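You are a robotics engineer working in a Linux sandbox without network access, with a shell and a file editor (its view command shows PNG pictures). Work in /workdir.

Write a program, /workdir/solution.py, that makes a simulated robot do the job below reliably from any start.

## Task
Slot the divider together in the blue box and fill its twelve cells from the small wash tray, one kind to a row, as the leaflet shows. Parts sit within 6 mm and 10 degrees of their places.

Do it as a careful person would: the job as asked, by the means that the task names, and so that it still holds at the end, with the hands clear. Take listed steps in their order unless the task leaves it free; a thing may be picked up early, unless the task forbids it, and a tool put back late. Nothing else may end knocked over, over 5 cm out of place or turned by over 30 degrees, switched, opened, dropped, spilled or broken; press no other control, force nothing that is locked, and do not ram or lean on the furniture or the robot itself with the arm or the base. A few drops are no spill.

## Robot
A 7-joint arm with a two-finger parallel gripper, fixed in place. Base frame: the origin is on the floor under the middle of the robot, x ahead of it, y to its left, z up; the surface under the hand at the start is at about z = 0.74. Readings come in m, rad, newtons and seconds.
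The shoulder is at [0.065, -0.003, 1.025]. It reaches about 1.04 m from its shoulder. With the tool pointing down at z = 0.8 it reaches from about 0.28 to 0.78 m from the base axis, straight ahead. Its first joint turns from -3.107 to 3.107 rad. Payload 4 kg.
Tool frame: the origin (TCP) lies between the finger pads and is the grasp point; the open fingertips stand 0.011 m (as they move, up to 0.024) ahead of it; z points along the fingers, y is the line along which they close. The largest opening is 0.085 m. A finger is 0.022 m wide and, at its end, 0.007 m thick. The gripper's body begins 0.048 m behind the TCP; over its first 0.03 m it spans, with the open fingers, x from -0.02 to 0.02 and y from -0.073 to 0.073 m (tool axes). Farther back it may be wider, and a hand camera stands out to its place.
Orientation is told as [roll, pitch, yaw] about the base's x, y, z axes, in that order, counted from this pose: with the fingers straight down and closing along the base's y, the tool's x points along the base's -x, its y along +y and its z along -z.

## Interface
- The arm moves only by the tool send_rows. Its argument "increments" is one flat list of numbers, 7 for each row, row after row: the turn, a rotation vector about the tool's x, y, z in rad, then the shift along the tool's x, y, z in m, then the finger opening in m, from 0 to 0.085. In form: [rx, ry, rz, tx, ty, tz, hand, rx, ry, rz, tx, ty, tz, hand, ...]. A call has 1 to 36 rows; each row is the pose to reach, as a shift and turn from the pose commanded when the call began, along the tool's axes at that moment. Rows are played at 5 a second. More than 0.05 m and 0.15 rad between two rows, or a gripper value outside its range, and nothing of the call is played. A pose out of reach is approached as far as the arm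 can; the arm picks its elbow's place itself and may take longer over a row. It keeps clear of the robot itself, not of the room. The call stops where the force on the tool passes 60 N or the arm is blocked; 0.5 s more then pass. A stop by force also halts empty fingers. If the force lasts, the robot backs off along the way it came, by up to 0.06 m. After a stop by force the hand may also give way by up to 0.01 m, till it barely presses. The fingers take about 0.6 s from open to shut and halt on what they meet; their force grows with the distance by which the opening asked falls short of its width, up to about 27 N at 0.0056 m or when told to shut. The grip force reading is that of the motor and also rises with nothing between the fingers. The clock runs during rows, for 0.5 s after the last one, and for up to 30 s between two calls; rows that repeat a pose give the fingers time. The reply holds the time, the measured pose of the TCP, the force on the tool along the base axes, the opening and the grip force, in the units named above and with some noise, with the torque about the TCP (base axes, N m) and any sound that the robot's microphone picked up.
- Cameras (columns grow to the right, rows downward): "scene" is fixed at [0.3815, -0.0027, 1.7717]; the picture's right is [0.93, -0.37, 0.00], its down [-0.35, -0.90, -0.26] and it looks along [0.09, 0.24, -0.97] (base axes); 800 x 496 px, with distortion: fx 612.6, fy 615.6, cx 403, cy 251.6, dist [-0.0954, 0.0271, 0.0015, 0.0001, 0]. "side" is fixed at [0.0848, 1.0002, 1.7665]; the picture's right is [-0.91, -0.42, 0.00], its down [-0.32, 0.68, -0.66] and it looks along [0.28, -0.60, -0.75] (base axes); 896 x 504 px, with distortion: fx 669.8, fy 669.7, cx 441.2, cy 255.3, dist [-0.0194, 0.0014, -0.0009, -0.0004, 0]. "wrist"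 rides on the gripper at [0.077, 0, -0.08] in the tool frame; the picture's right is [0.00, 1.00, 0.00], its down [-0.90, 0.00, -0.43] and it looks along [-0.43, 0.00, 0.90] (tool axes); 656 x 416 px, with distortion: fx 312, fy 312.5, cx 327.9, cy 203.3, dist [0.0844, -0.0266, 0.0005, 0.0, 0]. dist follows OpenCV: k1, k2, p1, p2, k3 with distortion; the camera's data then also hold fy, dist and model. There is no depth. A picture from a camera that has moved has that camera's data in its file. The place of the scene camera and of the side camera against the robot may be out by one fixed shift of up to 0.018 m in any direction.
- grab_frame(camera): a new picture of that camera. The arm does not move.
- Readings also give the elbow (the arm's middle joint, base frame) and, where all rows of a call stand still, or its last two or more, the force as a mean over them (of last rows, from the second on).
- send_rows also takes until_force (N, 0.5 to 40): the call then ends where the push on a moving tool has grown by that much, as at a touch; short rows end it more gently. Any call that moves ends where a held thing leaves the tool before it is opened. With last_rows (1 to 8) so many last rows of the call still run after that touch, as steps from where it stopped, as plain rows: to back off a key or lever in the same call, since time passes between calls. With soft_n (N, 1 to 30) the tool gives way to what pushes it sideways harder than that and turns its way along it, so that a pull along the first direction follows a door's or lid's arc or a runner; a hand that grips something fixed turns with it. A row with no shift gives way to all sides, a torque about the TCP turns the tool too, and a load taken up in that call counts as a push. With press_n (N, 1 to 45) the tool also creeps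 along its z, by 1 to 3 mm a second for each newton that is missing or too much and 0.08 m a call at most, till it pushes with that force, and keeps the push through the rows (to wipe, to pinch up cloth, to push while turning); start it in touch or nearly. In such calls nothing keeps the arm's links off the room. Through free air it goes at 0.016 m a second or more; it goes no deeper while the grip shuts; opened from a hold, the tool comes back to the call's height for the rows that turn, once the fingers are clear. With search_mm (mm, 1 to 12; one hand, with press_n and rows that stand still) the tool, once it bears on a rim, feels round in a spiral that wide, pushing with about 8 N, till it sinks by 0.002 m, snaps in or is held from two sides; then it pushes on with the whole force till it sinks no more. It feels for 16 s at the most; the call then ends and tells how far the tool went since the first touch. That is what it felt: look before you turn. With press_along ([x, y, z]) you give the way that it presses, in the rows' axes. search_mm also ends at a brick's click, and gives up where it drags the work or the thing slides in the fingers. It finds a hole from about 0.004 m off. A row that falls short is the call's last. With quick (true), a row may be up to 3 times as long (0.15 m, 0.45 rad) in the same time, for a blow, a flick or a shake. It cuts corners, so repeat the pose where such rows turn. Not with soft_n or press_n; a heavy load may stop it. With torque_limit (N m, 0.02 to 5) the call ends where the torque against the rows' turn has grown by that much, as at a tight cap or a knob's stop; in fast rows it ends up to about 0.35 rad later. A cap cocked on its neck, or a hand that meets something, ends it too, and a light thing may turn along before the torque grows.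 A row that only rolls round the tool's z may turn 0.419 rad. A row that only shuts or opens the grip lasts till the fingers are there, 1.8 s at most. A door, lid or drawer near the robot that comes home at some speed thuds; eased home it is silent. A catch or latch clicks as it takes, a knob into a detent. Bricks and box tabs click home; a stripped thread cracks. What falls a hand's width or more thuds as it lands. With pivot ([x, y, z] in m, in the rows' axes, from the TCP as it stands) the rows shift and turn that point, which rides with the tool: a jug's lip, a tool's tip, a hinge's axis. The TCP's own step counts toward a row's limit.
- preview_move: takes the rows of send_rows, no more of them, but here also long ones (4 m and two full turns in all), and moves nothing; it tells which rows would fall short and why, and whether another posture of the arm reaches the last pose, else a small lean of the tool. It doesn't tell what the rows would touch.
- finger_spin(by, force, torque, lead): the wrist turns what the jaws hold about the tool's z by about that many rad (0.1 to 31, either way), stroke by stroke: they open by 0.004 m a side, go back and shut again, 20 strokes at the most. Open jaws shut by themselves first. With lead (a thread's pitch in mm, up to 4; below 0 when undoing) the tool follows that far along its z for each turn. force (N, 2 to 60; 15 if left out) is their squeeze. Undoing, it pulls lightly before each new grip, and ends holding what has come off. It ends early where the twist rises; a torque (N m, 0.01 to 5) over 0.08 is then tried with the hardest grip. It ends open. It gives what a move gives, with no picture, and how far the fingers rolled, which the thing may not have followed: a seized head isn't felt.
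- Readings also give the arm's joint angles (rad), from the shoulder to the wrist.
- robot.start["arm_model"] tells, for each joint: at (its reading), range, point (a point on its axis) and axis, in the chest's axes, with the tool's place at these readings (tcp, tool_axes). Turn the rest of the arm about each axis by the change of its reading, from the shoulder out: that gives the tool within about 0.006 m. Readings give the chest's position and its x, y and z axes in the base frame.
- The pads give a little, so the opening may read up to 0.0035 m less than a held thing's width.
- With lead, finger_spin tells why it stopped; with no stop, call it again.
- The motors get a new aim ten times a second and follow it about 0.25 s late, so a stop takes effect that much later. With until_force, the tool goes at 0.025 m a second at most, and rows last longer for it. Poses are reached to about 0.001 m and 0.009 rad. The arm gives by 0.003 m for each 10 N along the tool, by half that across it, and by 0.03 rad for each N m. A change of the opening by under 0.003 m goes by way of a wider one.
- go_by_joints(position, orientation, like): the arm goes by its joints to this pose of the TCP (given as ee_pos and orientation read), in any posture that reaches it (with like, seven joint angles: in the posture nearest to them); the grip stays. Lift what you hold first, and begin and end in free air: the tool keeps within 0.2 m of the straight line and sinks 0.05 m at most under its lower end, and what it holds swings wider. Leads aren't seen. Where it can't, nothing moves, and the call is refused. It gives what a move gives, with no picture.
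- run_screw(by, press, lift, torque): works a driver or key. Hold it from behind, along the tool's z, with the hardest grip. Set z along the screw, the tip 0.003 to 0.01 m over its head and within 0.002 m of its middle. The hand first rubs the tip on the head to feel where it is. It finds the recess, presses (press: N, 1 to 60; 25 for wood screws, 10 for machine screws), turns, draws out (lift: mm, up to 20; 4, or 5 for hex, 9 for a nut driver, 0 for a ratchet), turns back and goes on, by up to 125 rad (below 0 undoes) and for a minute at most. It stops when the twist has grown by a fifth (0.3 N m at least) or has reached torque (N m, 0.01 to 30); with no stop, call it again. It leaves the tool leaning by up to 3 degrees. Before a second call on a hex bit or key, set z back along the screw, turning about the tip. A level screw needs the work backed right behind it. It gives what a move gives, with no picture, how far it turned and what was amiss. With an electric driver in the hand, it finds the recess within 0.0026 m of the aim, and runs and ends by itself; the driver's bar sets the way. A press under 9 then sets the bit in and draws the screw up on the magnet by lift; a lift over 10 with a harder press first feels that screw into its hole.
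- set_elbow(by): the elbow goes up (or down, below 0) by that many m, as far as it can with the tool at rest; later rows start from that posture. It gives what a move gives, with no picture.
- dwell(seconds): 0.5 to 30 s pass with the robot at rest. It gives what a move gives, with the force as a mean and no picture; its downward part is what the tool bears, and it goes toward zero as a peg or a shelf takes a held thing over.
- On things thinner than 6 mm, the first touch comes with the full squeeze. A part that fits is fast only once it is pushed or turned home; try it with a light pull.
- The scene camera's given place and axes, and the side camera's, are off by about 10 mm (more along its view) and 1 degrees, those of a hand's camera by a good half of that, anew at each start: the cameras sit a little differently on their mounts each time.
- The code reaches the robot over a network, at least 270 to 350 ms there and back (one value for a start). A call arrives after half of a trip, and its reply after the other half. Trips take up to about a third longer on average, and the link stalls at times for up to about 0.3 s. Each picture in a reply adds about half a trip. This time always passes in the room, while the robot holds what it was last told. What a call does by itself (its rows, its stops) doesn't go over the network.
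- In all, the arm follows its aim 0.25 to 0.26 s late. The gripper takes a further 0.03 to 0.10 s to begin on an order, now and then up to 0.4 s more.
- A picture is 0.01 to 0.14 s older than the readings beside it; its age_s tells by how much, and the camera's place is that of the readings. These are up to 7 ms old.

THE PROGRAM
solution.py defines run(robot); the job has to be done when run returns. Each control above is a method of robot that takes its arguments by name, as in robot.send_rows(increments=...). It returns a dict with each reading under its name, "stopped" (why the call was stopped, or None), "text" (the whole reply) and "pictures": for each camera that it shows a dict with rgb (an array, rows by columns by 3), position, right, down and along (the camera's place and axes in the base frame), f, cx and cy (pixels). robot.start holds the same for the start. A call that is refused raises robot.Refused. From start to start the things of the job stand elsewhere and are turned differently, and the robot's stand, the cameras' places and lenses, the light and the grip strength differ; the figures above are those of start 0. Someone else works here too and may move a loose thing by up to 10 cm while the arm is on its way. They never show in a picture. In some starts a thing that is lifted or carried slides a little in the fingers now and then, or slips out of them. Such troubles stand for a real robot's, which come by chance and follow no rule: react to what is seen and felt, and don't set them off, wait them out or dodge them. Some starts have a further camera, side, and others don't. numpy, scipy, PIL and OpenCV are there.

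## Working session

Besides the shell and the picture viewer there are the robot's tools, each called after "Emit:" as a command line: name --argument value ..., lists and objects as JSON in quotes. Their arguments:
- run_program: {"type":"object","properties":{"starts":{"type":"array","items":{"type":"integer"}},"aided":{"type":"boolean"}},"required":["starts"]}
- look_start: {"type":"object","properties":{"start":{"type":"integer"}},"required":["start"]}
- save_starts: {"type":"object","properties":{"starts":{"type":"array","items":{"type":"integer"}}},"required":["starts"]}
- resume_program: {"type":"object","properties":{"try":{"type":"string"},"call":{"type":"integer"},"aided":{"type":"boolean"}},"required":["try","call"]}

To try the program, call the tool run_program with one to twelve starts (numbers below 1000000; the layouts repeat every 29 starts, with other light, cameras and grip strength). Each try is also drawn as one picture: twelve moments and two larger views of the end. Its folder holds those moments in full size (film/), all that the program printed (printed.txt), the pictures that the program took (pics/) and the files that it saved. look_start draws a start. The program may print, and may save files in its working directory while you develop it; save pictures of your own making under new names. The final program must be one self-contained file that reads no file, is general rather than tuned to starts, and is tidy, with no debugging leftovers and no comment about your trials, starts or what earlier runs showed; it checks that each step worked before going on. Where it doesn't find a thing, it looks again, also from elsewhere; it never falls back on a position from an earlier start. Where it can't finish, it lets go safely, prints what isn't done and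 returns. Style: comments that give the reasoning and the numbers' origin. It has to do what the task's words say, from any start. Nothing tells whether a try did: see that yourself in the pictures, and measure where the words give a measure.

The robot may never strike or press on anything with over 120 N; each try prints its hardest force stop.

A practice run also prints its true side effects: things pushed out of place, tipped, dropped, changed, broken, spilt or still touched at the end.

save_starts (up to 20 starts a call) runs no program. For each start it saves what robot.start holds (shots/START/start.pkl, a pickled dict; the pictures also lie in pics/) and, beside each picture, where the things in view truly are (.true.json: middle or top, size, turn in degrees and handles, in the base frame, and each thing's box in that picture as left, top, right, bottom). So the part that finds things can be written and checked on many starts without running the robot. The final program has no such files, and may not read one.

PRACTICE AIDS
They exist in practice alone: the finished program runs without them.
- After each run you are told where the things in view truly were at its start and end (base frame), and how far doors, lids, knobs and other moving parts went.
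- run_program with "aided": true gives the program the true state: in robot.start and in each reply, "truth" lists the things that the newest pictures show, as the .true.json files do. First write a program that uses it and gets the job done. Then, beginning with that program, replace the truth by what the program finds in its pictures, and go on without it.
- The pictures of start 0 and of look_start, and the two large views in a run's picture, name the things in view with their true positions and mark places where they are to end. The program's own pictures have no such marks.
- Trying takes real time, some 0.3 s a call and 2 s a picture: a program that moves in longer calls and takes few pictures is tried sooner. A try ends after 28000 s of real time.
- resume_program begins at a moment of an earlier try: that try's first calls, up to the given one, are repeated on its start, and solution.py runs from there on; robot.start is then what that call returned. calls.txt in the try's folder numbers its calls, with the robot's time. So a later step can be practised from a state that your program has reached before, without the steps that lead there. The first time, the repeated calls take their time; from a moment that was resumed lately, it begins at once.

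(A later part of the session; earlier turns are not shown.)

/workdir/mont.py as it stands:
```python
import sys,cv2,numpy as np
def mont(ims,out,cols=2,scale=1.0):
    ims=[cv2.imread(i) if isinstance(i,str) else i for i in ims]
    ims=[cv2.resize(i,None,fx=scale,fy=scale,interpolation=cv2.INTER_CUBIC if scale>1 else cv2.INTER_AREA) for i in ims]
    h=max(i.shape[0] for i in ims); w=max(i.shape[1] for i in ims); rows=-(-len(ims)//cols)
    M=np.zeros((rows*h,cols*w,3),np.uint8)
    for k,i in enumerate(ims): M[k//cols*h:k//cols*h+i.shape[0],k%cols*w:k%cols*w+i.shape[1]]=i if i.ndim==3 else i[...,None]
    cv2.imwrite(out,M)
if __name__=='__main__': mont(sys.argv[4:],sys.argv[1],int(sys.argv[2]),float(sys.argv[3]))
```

```bash
cd /workdir && ls && ls src && wc -l src/*.py && ls runs/030_start1007 && cat runs/030_start1007/printed.txt && head -60 runs/030_start1007/calls.txt
```

```text
_all.py
ana.py
ba0.py
ba1.py
ba4.pkl
build.sh
cases.pkl
dev.py
drop.sh
e1.py
e2.py
e3.py
e4.py
ed.py
final.sh
fix4.pkl
go.sh
lg.sh
lib0.py
lint.py
mont.py
obs.pkl
old
p.py
pics
py
reg
reg.py
runs
sh_.sh
shots
solution.py
src
start0
store.pkl
sumup.py
t1.py
t10.py
t11.py
t12.py
t13.py
t14.py
t15.py
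t16.py
t17.py
t18.py
t19.py
t2.py
t20.py
t21.py
t22.py
t23.py
t3.py
t30.py
t31.py
t32.py
t33.py
t34.py
t35.py
t36.py
t37.py
t38.py
t4.py
t5.py
t50.py
t51.py
t52.py
t53.py
t54.py
t55.py
t56.py
t57.py
t58.py
t59.py
t6.py
t7.py
t8.py
t9.py
v
a_geom.py
b_arm.py
c_move.py
d_edges.py
e_things.py
f_find.py
g_plan.py
h_job.py
x_collect.py
x_debug.py
x_drop.py
x_exp.py
x_fast.py
x_go.py
x_proto.py
x_res.py
   104 src/a_geom.py
   154 src/b_arm.py
    91 src/c_move.py
   286 src/d_edges.py
   268 src/e_things.py
   216 src/f_find.py
   349 src/g_plan.py
   581 src/h_job.py
    42 src/x_collect.py
    42 src/x_debug.py
    45 src/x_drop.py
    12 src/x_exp.py
    81 src/x_fast.py
    17 src/x_go.py
    89 src/x_proto.py
    11 src/x_res.py
  2388 total
calls.txt
film
film.png
pics
printed.txt
solution.py
the pictures of the box disagree; looking again
the pictures of the box disagree; looking again
the pictures of the box disagree; looking again
the pictures of the box disagree; looking again
the pictures of the box disagree; looking again
the pictures of the box disagree; looking again
the pictures of the box disagree; looking again
the pictures of the box disagree; looking again
The divider and all twelve fittings were seen in their places.
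1 0.2 s grab_frame
2 2.7 s send_rows
3 4.5 s send_rows
4 16.0 s go_by_joints
5 17.6 s send_rows
6 19.3 s send_rows
7 20.6 s send_rows
8 21.0 s grab_frame
9 24.2 s send_rows
10 24.6 s grab_frame
11 27.4 s send_rows
12 27.7 s grab_frame
13 30.3 s send_rows
14 30.6 s grab_frame
15 33.5 s send_rows
16 35.3 s set_elbow
17 35.7 s grab_frame
18 38.2 s send_rows
19 38.6 s grab_frame
20 41.1 s send_rows
21 41.5 s grab_frame
22 43.6 s send_rows
23 44.0 s grab_frame
24 46.7 s send_rows
25 47.0 s grab_frame
26 49.0 s send_rows
27 49.3 s grab_frame
28 54.6 s send_rows
29 56.3 s set_elbow
30 56.7 s grab_frame
31 60.7 s send_rows
32 61.1 s grab_frame
33 65.1 s send_rows
34 65.4 s grab_frame
35 67.5 s send_rows
36 69.1 s send_rows
37 74.8 s send_rows
38 75.1 s grab_frame
39 78.1 s send_rows
40 78.4 s grab_frame
41 81.0 s send_rows
42 81.4 s grab_frame
43 83.9 s send_rows
44 84.2 s grab_frame
45 87.2 s send_rows
46 89.4 s set_elbow
47 89.7 s grab_frame
48 92.2 s send_rows
49 92.6 s grab_frame
50 95.2 s send_rows
51 95.5 s grab_frame
52 97.6 s send_rows
53 97.9 s grab_frame
54 100.5 s send_rows
55 100.9 s grab_frame
56 102.8 s send_rows
57 103.2 s grab_frame
58 108.5 s send_rows
59 110.8 s set_elbow
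60 111.2 s grab_frame
```

```bash
cd /workdir && cat src/h_job.py
```

```text
# ======================================================================================================================
# The job
# ======================================================================================================================

# Where the camera looks down on the bench: (x, y, the hand's yaw in degrees) in the bench's frame. From 0.42 m a
# picture covers 0.85 x 0.55 m, so all that is in reach is seen from several sides; the varied yaws bring out the
# error of the camera's mount.
SURVEY = [(-0.55, 0.15, -130), (-0.72, 0.04, -90), (-0.9, 0.2, -70), (-0.66, 0.2, -90), (-0.42, 0.2, -50),
          (-0.38, 0.04, -90), (-0.16, 0.02, -90), (-0.2, 0.16, -110), (-0.14, 0.36, -90), (-0.16, 0.32, -45)]
SURVEY_HEIGHT = 0.42
PATIENCE = 24  # steps without a new part in place; freeing, raising and regripping a fallen part may take half that


class Job:
    """What is known of the bench, and the steps that change it."""

    def __init__(self, robot):
        self.robot, self.arm = robot, Arm(robot)
        self.fix = np.zeros(6)  # sets the wrist camera's mount right
        self.bench = self.box = self.clutter = None
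        self.boards, self.parts, self.done = [], [], set()  # leaflets, loose parts, filled places
        self.held = self.source = None  # what the hand holds, and where that was taken
        self.bumps = []  # obstacles that were felt but not seen
        self.effort = 0
        self.random = np.random.default_rng(0)

    # ---- What is known -----------------------------------------------------------------------------------------------

    def known_parts(self, without=None):
        """The loose and the seated parts, but for one part or place."""
        return ([part for part in self.parts if part is not without]
                + [seat(self.box, place) for place in self.done if place != without])

    def planner(self, part=None):
        """A planner for moving about, or for handling the given part."""
        solids, bench = room_solids(self.bench), self.bench
        if not self.boards:  # until it is seen, the leaflet may be anywhere along the back
            solids.append(Solid(bench.at([-1, 0.45, 0]), bench.R, [0.85, 0.13, 0.27]))
        if not self.clutter:  # and parts may be anywhere at all
            solids.append(Solid(bench.at([-1, BENCH_DEPTH / 2, 0]), bench.R, [1, BENCH_DEPTH / 2, TALLEST]))
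        for thing in self.boards + ([self.box, *self.known_parts(part)] if self.clutter else []):
            solids += thing.solids()
        if part:
            solids += self.bumps
            if part.lean > FALLEN and part.middle[2] < BENCH_Z + 0.027:  # the tips will go lower than a tray's rim
                solids.append(self.clutter.rims)
        return Planner(bench, solids, self.clutter)

    def screen(self, views, without=None):
        """Tell the views what may hide the box, part or place that is looked for."""
        things = [thing for thing in [self.box, *self.known_parts(without)] if thing is not without]
        for view in views:
            view.screens = [solid for thing in things for solid in thing.solids()]

    # ---- Moving and looking ------------------------------------------------------------------------------------------

    def route_to(self, pose, opening=None):
        return self.planner().route(self.arm.aim, pose, max(self.arm.width, opening or 0), self.held)

    def follow(self, path, opening=None):
        try:
            self.arm.move(path, opening)
        finally:
            self.check_hold()
        self.arm.tidy_elbow()

    def travel(self, pose, opening=None):
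        self.follow(self.route_to(pose, opening), opening)

    def overhead(self, x, y, angle):
        return self.bench.at([x, y, 0]), SURVEY_HEIGHT, -UP, self.bench.yaw + angle * DEG

    def home(self):
        """A pose high over the middle of the work."""
        return self.planner().viewpoint(*self.overhead(*SURVEY[0]), self.arm.width)

    def reset_posture(self):
        """A move by joints may stray by 0.2 m, so first get that far from the side wall, and above the leaflet."""
        x, y, z = self.bench.local(self.arm.p)
        self.arm.play(between(self.arm.aim, (self.bench.at([min(x, -0.25), y, max(z, 0.33)]), self.arm.R)))
        self.arm.by_joints(*self.home())

    def picture(self):
        picture = self.robot.grab_frame(camera="wrist")["pictures"]["wrist"]
        record(self, picture)  #DBG
        return HandView(picture, self.fix, self.arm.width)

    def look(self, wishes):
        """Take a picture for each (target, distance, direction, yaw) that the hand can get near to."""
        views = []
        for wish in wishes:
            try:
                path = self.route_to(self.planner().viewpoint(*wish, self.arm.width, self.held))
            except Trouble:
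                say('   no look:', traceback.format_exc().splitlines()[-1])  #DBG
                continue
            self.follow(path)
            views.append(self.picture())
        return views

    def look_round(self, target, distances):
        """Three views, 24 degrees off the vertical: from the right, from behind and from the left."""
        yaws = bearing(target) + np.array([80, 180, 280]) * DEG
        views = self.look([(target, distance, unit(0.45 * heading(yaw) - UP), yaw)
                           for distance, yaw in zip(distances, yaws)])
        if len(views) < 2:
            raise Trouble("there is no room for a close look")
        return views

    def look_at(self, target, distance, R):
        """One view with the hand turned like R. The target is put above the picture's middle, clear of the fingers."""
        _, down, along = (R @ CAMERA_AXES).T
        return self.look([(target + 0.24 * distance * down, distance, along, yaw_and_tilt(R)[0])])

    # ---- Surveying ---------------------------------------------------------------------------------------------------

    def begin(self):
        """Find the bench with a fixed camera, and take the posture that the plans count on."""
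        for camera in [name for name in ("scene", "scene", "side") if name in self.robot.start["pictures"]]:
            self.bench = find_bench(View(self.robot.grab_frame(camera=camera)["pictures"][camera]))
            if self.bench:
                self.arm.rest(0.01)
                self.reset_posture()
                return
        raise Trouble("the bench is not in sight")

    def survey(self):
        """Look over the whole bench and find everything anew. A later survey looks from other places."""
        first = self.clutter is None
        spots = SURVEY if first else SURVEY + self.random.uniform(-1, 1, np.shape(SURVEY)) * [0.04, 0.04, 30]
        self.arm.rest(0.01)  # nearly shut fingers hide the least
        views = self.look([self.overhead(*spot) for spot in spots])
        if len(views) < 3:
            raise Trouble("too little of the bench was seen")
        if first:
            self.map_room(views)
        if not any(map(self.note_box, reversed(views))) and first:  # a filled box may show too little blue
            raise Trouble("the blue box is not in sight")
        if first:
            close = self.look_round(self.box.at(0.03 * UP), (0.22, 0.2, 0.28))
            self.set_camera_right(views + close)
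            self.map_room(views)
        else:
            close = self.box_views()
        self.box = refine(self.box, close, freedom(0.005, 0, 0.05), (6, 3))
        say('box', self.box.p * 1e3, self.box.yaw / DEG, 'fix', self.fix * 1e3, np.array([agreement(self.box, [v]) for v in close]))  #DBG
        if min(agreement(self.box, [view]) for view in close) < 0.6:
            raise Trouble("the pictures of the box disagree")
        self.parts = []
        self.review(close)
        self.take_stock(views + close)

    def map_room(self, views):
        self.bench = refine(self.bench, views, freedom(0.02, 0, 0.03), (30, 12, 4))
        self.boards = find_boards(self.bench, views)

    def set_camera_right(self, views):
        """Calibrate on the box, from those views that show it where the last one does: it may have been moved."""
        spots = [(view, spot) for view, spot in zip(views, map(spot_box, views)) if spot is not None]
        self.note_box(spots[-1][0])
        steady = [view for view, spot in spots if np.linalg.norm(spot[:2] - self.box.p[:2]) < 0.045]
        box, fix = calibrate(self.box, steady)
        if len(steady) < 4 or min(agreement(box, [view]) for view in steady) < 0.5:
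            raise Trouble("the pictures of the box disagree")
        self.box, self.fix = box, fix
        for view in views:
            view.correct(fix)

    def take_stock(self, views):
        """Find the loose parts and the clutter. A part that is found in its place counts as done."""
        self.screen(views)
        vacant = [seat(self.box, place) for place in PLACES if place not in self.done]
        for part in find_parts(self.bench, views, self.boards, self.box, self.known_parts(), vacant):
            places = [place for place in PLACES if sits_at(part, seat(self.box, place))]
            self.done.update(places)
            if not places:
                self.parts.append(part)
        self.clutter = Clutter(self.bench, views, [self.box, *self.known_parts()])
        say('SURVEY done', len(self.done), 'parts', dict(collections.Counter(p.kind for p in self.parts)), [(p.kind, round(p.lean / DEG)) for p in self.parts if p.lean > .05])  #DBG

    # ---- Watching the box --------------------------------------------------------------------------------------------

    def note_box(self, view):
        """Find the box in a view. Both its long sides look alike: the far one is made its back, and stays so."""
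        spot = spot_box(view)
        if spot is None:
            return False
        like = self.box.yaw if self.done else bearing(spot) - np.pi / 2
        box = Thing("box", [*spot[:2], BENCH_Z], about_z(like + wrap(spot[2] - like, np.pi)))
        self.box = refine(box, [view], freedom(0.005, 0, 0.05), (12, 6, 3))
        return True

    def track_box(self, R):
        """Measure the box, and a held part, from close by. The box is light, and others may move it too.

        With the hand turned as it will be when it goes in, the errors of arm and camera largely cancel.
        """
        for _ in range(3):
            for view in self.look_at(self.box.at(BOX_HEIGHT * UP), 0.23, R):
                if self.held:
                    self.measure_hold(view)
                self.screen([view], self.box)
                box = refine(self.box, [view], freedom(0.003, 0, 0.02), (7, 4, 3))
                say('   box', self.box.local(box.p) * 1e3, wrap(box.yaw - self.box.yaw) / DEG, agreement(box, [view]), against(self, box))  #DBG
                if agreement(box, [view]) > 0.75:  # a box that slid along two of its sides still fits by half
                    self.box = box
                    return view
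            self.find_box_again()
        raise Trouble("the box cannot be made out")

    def find_box_again(self):
        for swing in (-90, -130, -50):
            R = tool_axes(self.bench.yaw + swing * DEG, [0, 0.25, 0])
            if any(map(self.note_box, self.look_at(self.box.middle, SURVEY_HEIGHT, R))):
                return
        raise Trouble("the box is not where it was")

    def box_views(self):
        return [self.track_box(tool_axes(self.bench.yaw + swing * DEG)) for swing in (-160, -90, -20)]

    def is_seated(self, place, views):
        """Do the views show the right part in this place? Shade and brass neighbours take away many of its edges."""
        goal = seat(self.box, place)
        self.screen(views, place)
        if goal.is_strip:  # its slots leave a strip next to no play
            part = sharpen(goal, views, freedom(0.0005, 0, 0.005), (3,))
        else:
            part = sharpen(goal, views, freedom(0.002, 0, 0.02), (6, 4, 3))
        say('   seated?', place, goal.local(part.p) * 1e3, wrap(part.yaw - goal.yaw) / DEG, agreement(part, views), against(self, part))  #DBG
        return agreement(part, views) > 0.35 and sits_at(part, goal)

    def review(self, views):
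        """Strike off the places that are not rightly filled; true if there are none. Fittings hide the strips."""
        filling = any(place[0] in PROFILES for place in self.done)
        in_sight = [place for place in self.done if (place[0] in PROFILES) == filling]
        amiss = {place for place in in_sight if not self.is_seated(place, views)}
        self.done -= amiss
        return not amiss

    def check_box(self):
        if not self.review(self.box_views()):
            raise Trouble("a part does not sit as it should")

    # ---- Taking a part -----------------------------------------------------------------------------------------------

    def inspect(self, part):
        """Measure a part that leans or lies from close by and from three sides: its height is unknown too."""
        views = self.look_round(part.middle, [0.19] * 3)
        self.screen(views, part)
        explain(views, self.known_parts(part))
        fit = sharpen(part, views, freedom(0.003, 0.003, 0.05, 0.05), (10, 6, 3))
        if agreement(fit, views) < 0.7:  # it may have rolled or tipped since it was last seen
            other = fit_fallen([part] + any_way_up([part.kind], part.middle), views)
            fit = other if agreement(other, views) > agreement(fit, views) + 0.08 else fit
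        fit = at_rest(by_notches(fit, views) if fit.is_strip else fit)
        say('   inspect', fit.p, fit.lean / DEG, agreement(fit, views), overlap(fit, views)[1], against(self, fit))  #DBG
        if agreement(fit, views) < 0.4:
            raise Trouble(f"a {part.kind} is not where it was")
        part.p, part.R = fit.p, fit.R

    def locate(self, part, views):
        """A last look before the grip: the part may have been moved while the arm was on its way."""
        self.screen(views, part)
        explain(views, self.known_parts(part))
        if part.is_strip:
            fit = fit_standing([Thing(kind, part.p, part.R) for kind in STRIP_HALF], views)
        else:
            fit = refine(part, views, freedom(0.003, 0, 0.01), (10, 5, 3))
            fit = turn_to_hex(fit, views, 10) if part.lean < 5 * DEG else fit
        say('   above', part.local(fit.p) * 1e3, wrap(fit.yaw - part.yaw) / DEG, agreement(fit, views), overlap(fit, views)[1], against(self, fit))  #DBG
        if fit.kind != part.kind or not is_there(fit, views, 0.42):
            raise Trouble(f"a {part.kind} is not where it was")
        part.p, part.R = fit.p, fit.R

    def reach_for(self, part, held, opening):
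        """Bring the open fingers down around the part. Returns the pose that was aimed at."""
        arm, above = self.arm, backed_off(held.closing(part)[0], lift_for(part))
        if part.is_strip and part.lean < 3 * DEG:  # from straight above a strip is a mere line, so look from its sides
            views = [view for swing in (-25, 25)
< truncated lines 282-291 >
...005), tip_ahead(opening)] for side in (-1, 1)]
            self.bumps += [Solid(tip, arm.R, [0.008, 0.002, 0.001]) for tip in tips]
            arm.creep(backed_off(pose, 0.04), 12)
            raise Trouble(f"the fingers met something beside a {part.kind}")
        return pose

    def pick(self, part, held, opening):
        """Grip the part, check by the opening that it is held, and lift it clear."""
        arm, pose = self.arm, self.reach_for(part, held, opening)
        if held.sweep:  # the hand's rows run one behind the fingers', which start later
            poses, gaps = zip(*(held.closing(part, share) for share in np.repeat(np.linspace(0, 1, 8), 2)))
            arm.play([pose, *poses[:-1]], gaps)
            pose = arm.aim
        elif held.width == STRIP_HEIGHT:  # a flat strip is only 3 mm high: feel for what it lies on
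            arm.rest(held.width + 0.006)
            arm.creep(raised(pose, -0.003), 2, 0.001)
        arm.rest(0.0)
        if not 0.4 * held.width < arm.width < held.width + 0.003:
            arm.rest(opening)
            arm.creep(backed_off(pose, 0.04), 12)
            raise Trouble(f"the fingers missed a {part.kind}")
        self.parts.remove(part)
        self.bumps = []
        held.p += [1, 0, 1] * ((pose[0] - arm.p) @ arm.R)  # the hand's miss stays in the grip, but for along the jaws
        self.held, self.source = held, held.carried(arm.p, arm.R)
        arm.creep(backed_off(arm.aim, 0.025), 12)  # slowly until it is out of its slot or pocket
        self.check_hold()
        self.follow(arm.way_up(lift_for(held.carried(*arm.aim))))

    def check_hold(self):
        """The pads give a little, but by more than half a part's width only when it is gone."""
        if self.held and self.arm.width < 0.4 * self.held.width:
            kind, self.held = self.held.kind, None
            raise Trouble(f"a {kind} slipped from the fingers")

    def measure_hold(self, view):
        """See how a strip sits in the fingers, as it has 1 mm of play in the box, and mask the held part."""
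        part = self.held.carried(*view.tool)
        if part.is_strip:
            along, across = part.R[:, 0], view.tool[1][:, 1]
            part = refine(part, [view], np.c_[[0.001 * along, 0.0003 * across], np.zeros((2, 3))], (7, 3))
        was = self.held.carried(*view.tool); say('   hold', (part.middle - was.middle) @ view.tool[1] * 1e3, agreement(part, [view]), against(self, was), against(self, part))  #DBG
        self.held.p = part.seen_from(*view.tool).p
        view.clear *= 1 - view.silhouette([part], 3)

    # ---- Placing a part ----------------------------------------------------------------------------------------------

    def lower(self, goal, entry):
        """Lower the held part by touch from `entry` over the goal. Returns (landed, the way off what stopped it)."""
        arm, pose = self.arm, hand_for(self.held, goal)
        self.travel(raised(pose, lift_for(goal)))
        free_force, free_moment = arm.rest()
        arm.settle(raised(pose, entry))
        for _ in range(5):
            self.check_hold()
            if arm.creep(raised(pose, -0.007), 3, 0.002):  # there was nothing under it
                return False, np.zeros(3)
            self.check_hold()
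            if arm.p[2] - pose[0][2] < 0.002:
                return True, np.zeros(3)
            force, moment = arm.rest(sink=0.0015)  # after a mere graze the push is gone; on an edge it grows
            say('   lean', (arm.p - pose[0]) @ goal.R * 1e3, (force - free_force) @ goal.R, (moment - free_moment) @ goal.R)  #DBG
            if (force - free_force)[2] > 1.5:
                break
        # The moment about the part's middle tells on which side it bears.
        middle = self.held.carried(arm.p, arm.R).middle - arm.p
        bears_at = np.cross(UP, moment - free_moment - np.cross(middle, force - free_force))
        # A part that slid down in the fingers lands early; the lowest edge that could stop it is 19 mm up.
        return arm.p[2] - pose[0][2] < (0.012 if goal.lean < FALLEN else 0.007), -unit(bears_at + 1e-9)

    def let_go(self):
        arm = self.arm
        part, self.held = self.held.carried(arm.p, arm.R), None
        arm.rest(arm.width + RELEASE)
        arm.creep(raised(arm.aim, 0.02), 12)
        arm.rise(lift_for(part) - 0.02)

    def set_down(self, goal):
        landed, _ = self.lower(goal, 0.02)
        if not landed and goal is not self.source:
            self.bumps += goal.solids()
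            raise Trouble(f"a {goal.kind} cannot be set down there")
        self.let_go()
        self.parts.append(goal)

    def put_in(self, places):
        """Put the held part into the handiest of these places, and return that. Nothing is forced.

        A part that comes down on an edge is lifted, aimed anew and moved off that edge by a share of its play.
        """
        nudge = np.zeros(3)
        for _ in range(7):
            choices = {goal: place for place in places for goal in turned_copies(seat(self.box, place))}
            cost, choice = self.planner().best_goal(self.held, list(choices))
            if cost == np.inf:
                raise Trouble("the hand has no room at the box")
            before = self.box
            self.track_box(hand_for(self.held, choice)[1])
            if np.abs(self.box.corners() - before.corners()).max() > 0.008:  # moved too far for the choice to hold
                continue
            goal = choice.seen_from(before.p, before.R).carried(self.box.p + nudge, self.box.R)
            # A strip meets the rim 40 mm over its seat, a fitting's hexagon meets the divider 24 mm over it.
            landed, away = self.lower(goal, 0.044 if goal.is_strip else 0.03)
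            if landed:
                self.let_go()
                return choices[choice]
            say('   BLOCKED', away @ self.box.R)  #DBG
            part = self.held.carried(self.arm.p, self.arm.R)
            if part.p[2] > BENCH_Z + BOX_HEIGHT + 0.012:
                raise Trouble("something is in the way in the box")
            nudge += (0.0009 if goal.is_strip else 0.0015) * away
            self.arm.rise(lift_for(part))
        raise Trouble(f"a {self.held.kind} does not go in")

    def confirm(self, place):
        """Look at the part just placed, and in doubt at the whole box from three sides."""
        self.done.add(place)
        if not self.is_seated(place, [self.track_box(tool_axes(yaw_and_tilt(self.arm.R)[0]))]):
            self.check_box()

    # ---- Choosing the next step --------------------------------------------------------------------------------------

    def plan(self, part, places):
        """The next move for a part, as (hold, opening, where to set it down), or None if it cannot be gripped.

        Best is straight into one of the places, with no setting down. Next is to stand it on bare bench, where it
        can be gripped anew. Last is to lay it somewhere from where it can be raised.
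        """
        planner, lying = self.planner(part), part.lean > FALLEN
        # The tips stay above the rack's combs (16 mm up a strip) and the box's rim (40 mm up a fitting).
        depths = (0.017, 0.026) if part.is_strip else (0.043, 0.049)
        choices = [top_grips(part, lowest) for lowest in depths if part.lean < 50 * DEG]
        if part.is_strip and part.lean > 60 * DEG and part.p[2] > BENCH_Z + 0.04:
            choices.append(scoop_grips(part))
        seats = [goal for place in places for goal in turned_copies(seat(self.box, place))]
        for holds in choices if part.is_strip or not lying else ():
            plan = planner.transfer(part, holds, seats)
            if plan:
                return *plan[:2], None

        if lying and not part.is_strip:
            choices.append(lying_grips(part, (10, 25, 38, 46, 54, 62, 70)))
        stands = planner.stands(part)
        costs = [3 * np.linalg.norm(goal.p - self.box.p) + 10 * goal.lean for goal in stands]
        for holds in choices:
            plan = planner.transfer(part, holds, stands, costs)
            if plan:
                return plan
        if not lying:
            return None

        beds = planner.rim_beds(part, self.box) if part.is_strip and places else planner.bench_beds(part)
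        if part.is_strip:
            choices = [flat_grips(part)]
        else:
            steep = lying_grips(part, range(60, 150, 10)) + lying_grips(part, range(90, 150, 10), by_foot=True)
            choices = [steep, end_grips(part)]
        # The longer there is no headway, the more chance has a say, so that no useless move is repeated.
        costs = np.add(list(beds.values()), self.random.uniform(0, self.effort, len(beds)))
        plans = (planner.transfer(part, holds, list(beds), costs) for holds in choices)
        return next(filter(None, plans), None)

    def move_on(self, part, places):
        """Bring a part one move nearer to these places, or with no places out of the way. False if it cannot be."""
        say('==', part.kind, part.p, round(part.lean / DEG))  #DBG
        if part.lean > 0.1 * DEG:
            self.inspect(part)
        plan = self.plan(part, places)
        if not plan:
            return False
        held, opening, goal = plan
        say('   plan pitch', round(np.arctan2(held.R[0, 2], -held.R[2, 2]) / DEG), opening, 'via', goal and (self.bench.local(goal.p), round(goal.lean / DEG)))  #DBG
        self.pick(part, held, opening)
        if goal:
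            self.set_down(goal)
        else:
            self.confirm(self.put_in(places))
        return True

    def drag(self, part, pose, shift):
        """Feel for the part with shut tips and draw it along, pressing by 2 mm, which is a few newtons."""
        self.travel(raised(pose, 0.08), 0.0)
        self.arm.creep(raised(pose, 0.008))
        if not self.arm.creep(raised(pose, -0.008), 3, 0.002):
            p, R = raised(self.arm.aim, -0.002)
            self.arm.play([(p, R)])
            self.arm.creep((p + shift, R), 10, 0.002)
        self.arm.rise(0.08)
        part.p = part.p + shift  # a guess, to be inspected

    def make_room(self, part):
        """Free a part that cannot be gripped: drag it, or else (and every fourth time) take a neighbour away."""
        stroke = part.lean > 15 * DEG and self.effort % 4 < 3 and self.planner(part).stroke(part)
        if stroke:
            say('   DRAG', stroke[1] @ self.bench.R * 1e3)  #DBG
            self.drag(part, *stroke)
            return True
        seated = {seat(self.box, place): place for place in self.done if place[0] in PROFILES}
        apart = {other: np.linalg.norm(other.at(0.04 * UP) - part.at(0.04 * UP)) for other in [*self.parts, *seated]}
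        for other in sorted((other for other in apart if 0 < apart[other] < 0.09), key=apart.get):
            if other in seated:
                self.done.remove(seated[other])
                self.parts.append(other)
            if self.move_on(other, []):
                return True
        return False

    def step(self, kind):
        """Make one move towards placing a part of this kind. Whatever lies loose in the box comes first."""
        def rank(part):
            # A fallen strip goes first, as it needs room across the box; a fallen fitting last, when its
            # neighbours are gone. Otherwise the nearest part goes first.
            return (part.lean > 5 * DEG) != part.is_strip, np.linalg.norm(part.p - SHOULDER)

        places = [place for place in PLACES if place[0] == kind and place not in self.done]
        strays = [part for part in self.parts if (abs(self.box.local(part.middle)[:2]) < BOX_HALF + 0.005).all()]
        parts = sorted(strays or [part for part in self.parts if part.kind == kind], key=rank)
        if any(self.move_on(part, places if part.kind == kind else []) for part in parts):
            return
        if not any(self.make_room(part) for part in parts):
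            raise Trouble(f"no {kind} can be taken" if parts else f"a {kind} is missing")

    def make_safe(self):
        """Get the hand above everything, in a known posture, and put back what it holds."""
        self.arm.rest()
        with contextlib.suppress(Trouble):
            self.check_hold()
        lowest = self.held.carried(*self.arm.aim).bottom if self.held else self.arm.p[2] - 0.05
        if lowest < CARRY_Z:
            self.arm.play(self.arm.way_up(CARRY_Z - lowest))
        if self.arm.is_tangled():
            self.reset_posture()
        if self.held:
            self.set_down(self.source)

    def work(self):
        """Fill the places in the leaflet's order, until a last look from three sides finds all in order."""
        kinds = list(dict.fromkeys(place[0] for place in PLACES))
        surveyed, most_done = False, 0
        while True:
            left = [place[0] for place in PLACES if place[0] in kinds and place not in self.done]
            try:
                if not surveyed or self.arm.is_tangled():
                    self.make_safe()
                if not surveyed:
                    self.survey()
                    surveyed = True
                elif left:
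                    self.step(left[0])
                else:
                    self.check_box()
                    final(self)  #DBG
                    return
            except (Trouble, self.robot.Refused) as trouble:
                print(f"{trouble}; looking again")
                say('TROUBLE', trouble)  #DBG
                surveyed = False
            self.effort = 0 if len(self.done) > most_done else self.effort + 1
            most_done = max(most_done, len(self.done))
            if self.effort > PATIENCE:  # the other rows can be filled without this one, but none without the divider
                if not left or left[0] in STRIP_HALF:
                    raise Trouble("no headway is being made")
                kinds.remove(left[0])
                self.effort = 0

    def withdraw(self):
        """End with an empty hand, high over the bench."""
        with contextlib.suppress(Trouble, self.robot.Refused):
            self.make_safe()
        with contextlib.suppress(Trouble, self.robot.Refused):
            if self.held:  # it could not be put back, so it is lowered onto whatever is under it
                self.arm.creep(raised(self.arm.aim, BENCH_Z - self.arm.p[2]))
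                self.let_go()
            self.travel(self.home())


def run(robot):
    job = Job(robot)
    try:
        job.begin()
        job.work()
    except (Trouble, robot.Refused) as trouble:
        print(f"Cannot go on: {trouble}")
    if job.bench:
        job.withdraw()
    missing = collections.Counter(place[0] for place in PLACES if place not in job.done)
    if missing:
        say('NOT DONE', dict(missing))  #DBG
        print("Not in place:", ", ".join(f"{count} x {kind}" for kind, count in missing.items()))
    else:
        print("The divider and all twelve fittings were seen in their places.")
```

```bash
cd /workdir && cat src/f_find.py; cat dev.py
```

```text
# ======================================================================================================================
# Finding things on the bench
# ======================================================================================================================

# The bench's frame has its origin at the front right corner, x to the right and y to the back. Plans of the bench
# reach to the left past the arm's reach, in cells of 2 mm: a little over a pixel of a picture from 0.42 m.
PLAN_LENGTH, BENCH_DEPTH, CELL = 1.3, 0.55, 0.002


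def find_bench(view):
    """The bench is the large green patch. It is narrowest from front to back, and its back is away from the robot."""
    mask = is_bench(*(cv2.blur(c, (3, 3)) for c in view.chroma())).astype(np.uint8)
    count, labels, stats, _ = cv2.connectedComponentsWithStats(cv2.morphologyEx(mask, cv2.MORPH_OPEN, np.ones((5, 5))))
    large = (stats[:, cv2.CC_STAT_AREA] > 600) & (np.arange(count) > 0)
    rows, cols = np.nonzero(large[labels][::2, ::2])
    if not len(rows):
        return None
    points = view.on_level(np.c_[cols, rows] * 2.0, BENCH_Z)
    points = points[np.hypot(points[:, 0], points[:, 1]) < PLAN_LENGTH]
    hull = cv2.convexHull(points[:, :2].astype(np.float32))[:, 0]
    angles = bearing(points.mean(0)) + np.arange(-90, 90, 0.25) * DEG
    depths = np.ptp(hull @ np.array([np.cos(angles), np.sin(angles)]), axis=0)
    R = about_z(angles[depths.argmin()] - np.pi / 2)
    x, y, _ = (points @ R).T
    return Thing("bench", R @ [np.percentile(x, 99.8), np.percentile(y, 0.3), BENCH_Z], R)


def plan_grid(bench, height=0.0, step=CELL):
    x, y = np.meshgrid(np.arange(-PLAN_LENGTH, 0, step), np.arange(0, BENCH_DEPTH, step))
    return bench.at(np.dstack([x, y, np.full(x.shape, height)]))


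def sightings(views, points, mask, boards=()):
    """The named mask of each view at these points, left out where the view does not show a point."""
    values = []
    for view in views:
        pixels = view.project(points)
        seen = view.shows(pixels)
        for board in boards:
            eye, local = board.local(view.p), board.local(points)
            behind = local[..., 1] * eye[1] < 0
            through = eye + (local - eye) * (eye[1] / np.where(behind, eye[1] - local[..., 1], 1))[..., None]
            seen &= ~(behind & (abs(through[..., 0]) < BOARD_HALF + 0.005) & (through[..., 2] < BOARD_HEIGHT))
        values.append(np.ma.array(sample(getattr(view, mask), pixels), mask=~seen))
    return np.ma.stack(values)


def in_print(points, boards):
    """Which points are on or behind a leaflet? The parts drawn there must not be taken for real ones."""
    printed = np.zeros(points.shape[:-1], bool)
    for board in boards:
        local = board.local(points)
        printed |= (abs(local[..., 0]) < BOARD_HALF) & (local[..., 1] > -0.011)
    return printed


def respond(plan, pattern, angles):
    """How well the pattern matches the plan, for each angle and cell."""
    turned = (ndimage.rotate(pattern, -angle / DEG, reshape=False, order=1) for angle in angles)
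    return np.array([cv2.filter2D(plan.astype(np.float32), -1, t, borderType=cv2.BORDER_CONSTANT) for t in turned])


def find_boards(bench, views):
    """A leaflet's foot is an edge 42 cm long (85 cells of 5 mm), with white behind it and bench before and beside."""
    grid = plan_grid(bench, step=0.005)
    white, bare = (sightings(views, grid, mask).mean(0).filled(0) for mask in ("white", "bench"))
    pattern = np.zeros((121, 121), np.float32)
    pattern[54:66, 12:109] = -1
    pattern[60:66, 18:103] = 1
    angles = np.arange(-30, 31, 3) * DEG
    scores = respond(white - bare, pattern / abs(pattern).sum(), angles)
    scores[:, :len(grid) // 2] = 0  # it stands behind the work
    boards = []
    while scores.max() > 0.4:  # of 1 for a whole foot; things before it hide some
        k, row, col = np.unravel_index(scores.argmax(), scores.shape)
        board = Thing("board", grid[row, col], about_z(bench.yaw + angles[k]) @ turn([-BOARD_LEAN, 0, 0]))
        boards.append(refine(board, views, freedom(0.01, 0, 0.05), (16, 8, 4)))
        scores[:, :, max(col - 80, 0):col + 80] = 0
    return boards


def spot_box(view):
    """The (x, y, yaw) of a blue patch with the box's size and shape, or None. Other things are blue too."""
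    a, b = view.chroma()
    blue = np.clip(b, 0.0, 0.6) + np.clip(-a - 0.3, 0, 0.4) * (b > 0)  # more blue, or less red, than the bench
    mask = cv2.morphologyEx((blue * view.clear > 0.4).astype(np.uint8), cv2.MORPH_OPEN, np.ones((2, 2)))
    mask = cv2.morphologyEx(mask, cv2.MORPH_CLOSE, np.ones((15, 15)))  # bridges the strips
    found = []
    for contour in cv2.findContours(mask, cv2.RETR_EXTERNAL, cv2.CHAIN_APPROX_NONE)[0]:
        if len(contour) > 100:
            flat = view.on_level(cv2.convexHull(contour)[:, 0], BENCH_Z + BOX_HEIGHT)[:, :2].astype(np.float32)
            centre, size, angle = cv2.minAreaRect(flat)
            misfit = np.abs(np.sort(size)[::-1] - 2 * BOX_HALF - 0.004).max()  # a wall seen from outside adds to it
            if misfit < 0.018 and cv2.contourArea(flat) > 0.85 * size[0] * size[1]:
                found.append((misfit, [*centre, (angle + 90 * (size[0] < size[1])) * DEG]))
    return np.array(min(found)[1]) if found else None


def standing_guesses(bench, views, boards, box):
    """Lists of guesses for the upright parts outside the box.

    All parts stand through the heights of 38 to 46 mm, where rack and tray do not. Only a point inside a part has
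    a part's colour from every side, so the mean over the views is a cut in which strips are lines and fittings dots.
    """
    grid = plan_grid(bench)
    seen = np.ma.concatenate([sightings(views, grid + z * UP, "part", boards) for z in (0.038, 0.046)])
    plan = seen.mean(0).filled(0) * (abs(box.local(grid)[..., :2]) > BOX_HALF).any(2)
    plan[in_print(grid + 0.042 * UP, boards)] = 0

    line = np.zeros((61, 61))  # a line about as long as a short strip, with nothing 8 mm to either side
    line[[26, 30, 34], 2:-2] = np.c_[[-0.5, 1, -0.5]] / 57
    angles = np.arange(0, 180, 1.5) * DEG
    scores = respond(plan, line, angles)
    best, which = scores.max(0), scores.argmax(0)
    strips = []
    while best.max() > 0.3:  # the bars are low: every guess still has to pass a fit
        peak = np.unravel_index(best.argmax(), best.shape)
        foot, R = grid[peak] + RACK_FLOOR * UP, about_z(bench.yaw + angles[which[peak]])
        strips.append([Thing(kind, foot, R) for kind in STRIP_HALF])
        off = abs((grid - foot) @ R)
        best[(off < [0.11, 0.02, 1]).all(2)] = 0
        plan[(off < [0.11, 0.004, 1]).all(2)] *= 0.5

    best = ndimage.gaussian_filter(plan, 4) - 0.5 * ndimage.gaussian_filter(plan, 8)  # dots some 2 cm across
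    peaks = (best > 0.28) & (best == ndimage.maximum_filter(best, 15))
    feet = grid[peaks][np.argsort(-best[peaks])]
    return [[Thing(kind, foot, np.eye(3)) for kind in PROFILES] for foot in feet] + strips


def unexplained_spots(bench, views, boards):
    """Yields points up to 8 cm over the bench that look like a part from all sides, but like no part known yet."""
    grid = np.concatenate([plan_grid(bench, z, 0.005)[:, :, None] for z in np.arange(0.003, 0.08, 0.011)], 2)
    part, news = (sightings(views, grid, mask, boards) for mask in ("part", "news"))
    evidence = part.mean(0).filled(0) ** 4 * np.sqrt(news.mean(0).filled(0)) * (part.count(0) >= 2)
    evidence[in_print(grid, boards)] = 0
    best = ndimage.gaussian_filter(evidence, (2, 2, 0.5), mode="nearest")
    for _ in range(6):
        if best.max() < 0.1:
            return
        middle = grid[np.unravel_index(best.argmax(), best.shape)]
        yield middle
        best[np.linalg.norm((grid - middle)[..., :2], axis=3) < 2 * HEX_RADIUS] = 0


def find_parts(bench, views, boards, box, seated, vacant):
    """The parts for the vacant seats: first those that stand, then any that fell into a seat, then those that lie."""
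    explain(views, seated)
    parts = []

    def missing():
        wanted, found = (collections.Counter(thing.kind for thing in things) for things in (vacant, parts))
        return list(wanted - found)

    def take(guesses, fit, least):
        near = [view for view in views if view.shows(view.project([guesses[0].middle]))[0]]
        if near:
            part = fit(guesses, near)
            part.dbg = (agreement(part, near), overlap(part, near)[1])  #DBG
            if fit is not fit_standing or .35 < part.dbg[0] < .6: say('      try', fit.__name__, part.kind, part.p, part.lean / DEG, np.array(part.dbg))  #DBG
            new = all(np.linalg.norm(part.middle - other.middle) > 0.012 for other in seated + parts)
            if new and is_there(part, near, least):
                parts.append(part)
                explain(views, seated + parts)

    for guesses in standing_guesses(bench, views, boards, box):
        take(guesses, fit_standing, 0.56)
    for goal in vacant:
        kinds = [kind for kind in missing() if kind == goal.kind or {kind, goal.kind} <= set(PROFILES)]
        if kinds and overlap(goal, views)[1] > 0:
            take([Thing(kind, goal.p, goal.R) for kind in kinds], fit_near, 0.6)
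    for middle in unexplained_spots(bench, views, boards) if missing() else ():
        if missing():
            take(any_way_up(missing(), middle), fit_fallen, 0.4)  # it may be half hidden by rack or tray
    return parts


class Patch:
    """An obstacle that fills the marked cells of a plan up to a height."""

    def __init__(self, bench, mask, height):
        self.bench, self.height, self.p, self.size = bench, height, bench.p, np.inf
        self.apart = ndimage.distance_transform_edt(~mask) * CELL

    def distance(self, points):
        local = self.bench.local(points) + [PLAN_LENGTH, 0, 0]
        cell = np.clip(np.round(local[..., :2] / CELL), 0, np.array(self.apart.shape[::-1]) - 1).astype(int)
        beyond = np.linalg.norm(local[..., :2] - cell * CELL, axis=-1) - CELL
        return np.hypot(np.maximum(self.apart[cell[..., 1], cell[..., 0]], beyond),
                        np.maximum(local[..., 2] - self.height, 0))


class Clutter:
    """Whatever covers the bench and is not a known thing: chiefly rack and trays, which are about 3 cm high.

    `bulk` is all of it, `rims` its edges alone (for reaching into a tray), `room` each cell's distance from it.
    """

    def __init__(self, bench, views, things):
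        self.grid = plan_grid(bench)
        known = np.zeros(self.grid.shape[:2], np.uint8)
        for thing in things:
            fill_hull(known, (bench.local(thing.corners())[:, :2] + [PLAN_LENGTH, 0]) / CELL, 1)

        def covered(height):
            """The cells through which no view sees bare bench at this height, and those that no view shows."""
            bare = sightings(views, self.grid + height * UP, "bench").max(0)
            mask = ndimage.binary_closing(bare.filled(1) < 0.5, np.ones((4, 4)))
            mask = ndimage.binary_fill_holes(mask) & (cv2.dilate(known, np.ones((3, 3))) == 0)
            return ndimage.binary_fill_holes(ndimage.binary_opening(mask, np.ones((5, 5)))), np.ma.getmaskarray(bare)

        (low, unseen), (high, _) = covered(0.001), covered(0.024)
        self.bulk = Patch(bench, low | high, 0.032)
        self.rims = Patch(bench, high & ~ndimage.binary_erosion(high, iterations=3), 0.03)
        self.room = ndimage.distance_transform_edt(np.pad(~(low | unseen), 1))[1:-1, 1:-1] * CELL
import glob,pickle,sys,time,json
from mont import mont
_src=''.join(open(f).read() for f in sorted(glob.glob('/workdir/src/[a-w]_*.py'))+['/workdir/src/x_debug.py'])
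open('/workdir/_all.py','w').write(_src)
exec(compile(_src,'/workdir/_all.py','exec'))
np.set_printoptions(precision=2,suppress=True,linewidth=200)
def load(d): return pickle.load(open(glob.glob(f'/workdir/runs/{d}/log.pkl')[0],'rb'))
def view_of(r,fix=None): return HandView(list(r['pictures'].values())[0],r.get('fix',np.zeros(6)) if fix is None else fix,r['reading']['gripper_width'])
def views(D,tag,fix=None): return [view_of(r,fix) for r in D['log'] if r['tag'].startswith(tag)]
def canvas(v,s=1): return cv2.resize(v.rgb[...,::-1],None,fx=s,fy=s,interpolation=cv2.INTER_CUBIC)
def dots(im,px,s=1,c=(0,0,255),r=0):
    for x,y in (np.reshape(px,(-1,2))+.5)*s-.5: cv2.circle(im,(int(round(x)),int(round(y))),r,c,-1)
    return im
NAMES={'blue divider box':'box','long divider strip':'long strip','short divider strip':'short strip','brass hose tail':'hose tail','red capped nipple':'red nipple','green collared coupling':'green coupling'}
def from_truth(t): return Thing(NAMES[t['name']],[*t['centre'][:2],t['foot_top_z'][0]],about_z(t['yaw']*DEG))
def crop(v,things,s=3,half=60,centre=None,label=''):
    im=canvas(v,s)
    for t in things:
        for _,px,_,_ in outline(v,t): dots(im,px,s,(255,0,255),1 if s>2 else 0)
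    if half:
        c=(v.project(things[0].at([0,0,.028]) if centre is None else centre)*s).astype(int)
        im=cv2.getRectSubPix(im,(int(2*half*s),)*2,(float(c[0]),float(c[1])))
    cv2.putText(im,label,(3,14),0,.45,(0,0,255),1); return im
def scene(d):
    S=pickle.load(open('/workdir/store.pkl','rb'))[d]; D=load(d)
    return D,views(D,'survey',S['fix']),Thing('bench',*S['bench']),[Thing('board',*b) for b in S['boards']],Thing('box',*S['box'])
def versus(p,T):
    c=p.at([0,0,.019 if 'strip' in p.kind else PROFILES[p.kind][-1][2]/2]); t=min(T,key=lambda t:np.linalg.norm(t['centre']-c))
    if np.linalg.norm(t['centre']-c)>.025: return None,f'{p.kind:15s} unlisted at {c.round(3)} lean {p.lean/DEG:.0f}'
    e=(c-t['centre'])*1e3; dy=wrap(p.yaw-t['yaw']*DEG,np.pi if 'strip' in p.kind else np.pi/3)/DEG
    return np.r_[e,dy,NAMES[t['name']]!=p.kind],f"{p.kind:15s} {'' if NAMES[t['name']]==p.kind else 'WRONG'} {e} yaw {dy:.1f} lean {p.lean/DEG:.0f}/{t['tilt']}"
class FakeArm: pass
def job_at(D,k):
    r=D['log'][k]; j=Job.__new__(Job); T=lambda t: t and Thing(*t)
    j.bench,j.box,j.held,j.boards,j.parts,j.done,j.fix=T(r['bench']),T(r['box']),T(r['held']),[T(b) for b in r['boards']],[T(p) for p in r['parts']],set(r['done']),r['fix']
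    j.arm=Arm.__new__(Arm); j.arm.note(r['reading']); j.arm.aim=(j.arm.p,j.arm.R); j.clutter=None
    S=[i for i in range(k+1) if D['log'][i]['tag'] in('survey','box')][-13:]
    j.V=[view_of(D['log'][i],j.fix) for i in S]
    if j.parts or j.done: j.clutter=Clutter(j.bench,j.V,[j.box,*j.known_parts()])
    return j
```

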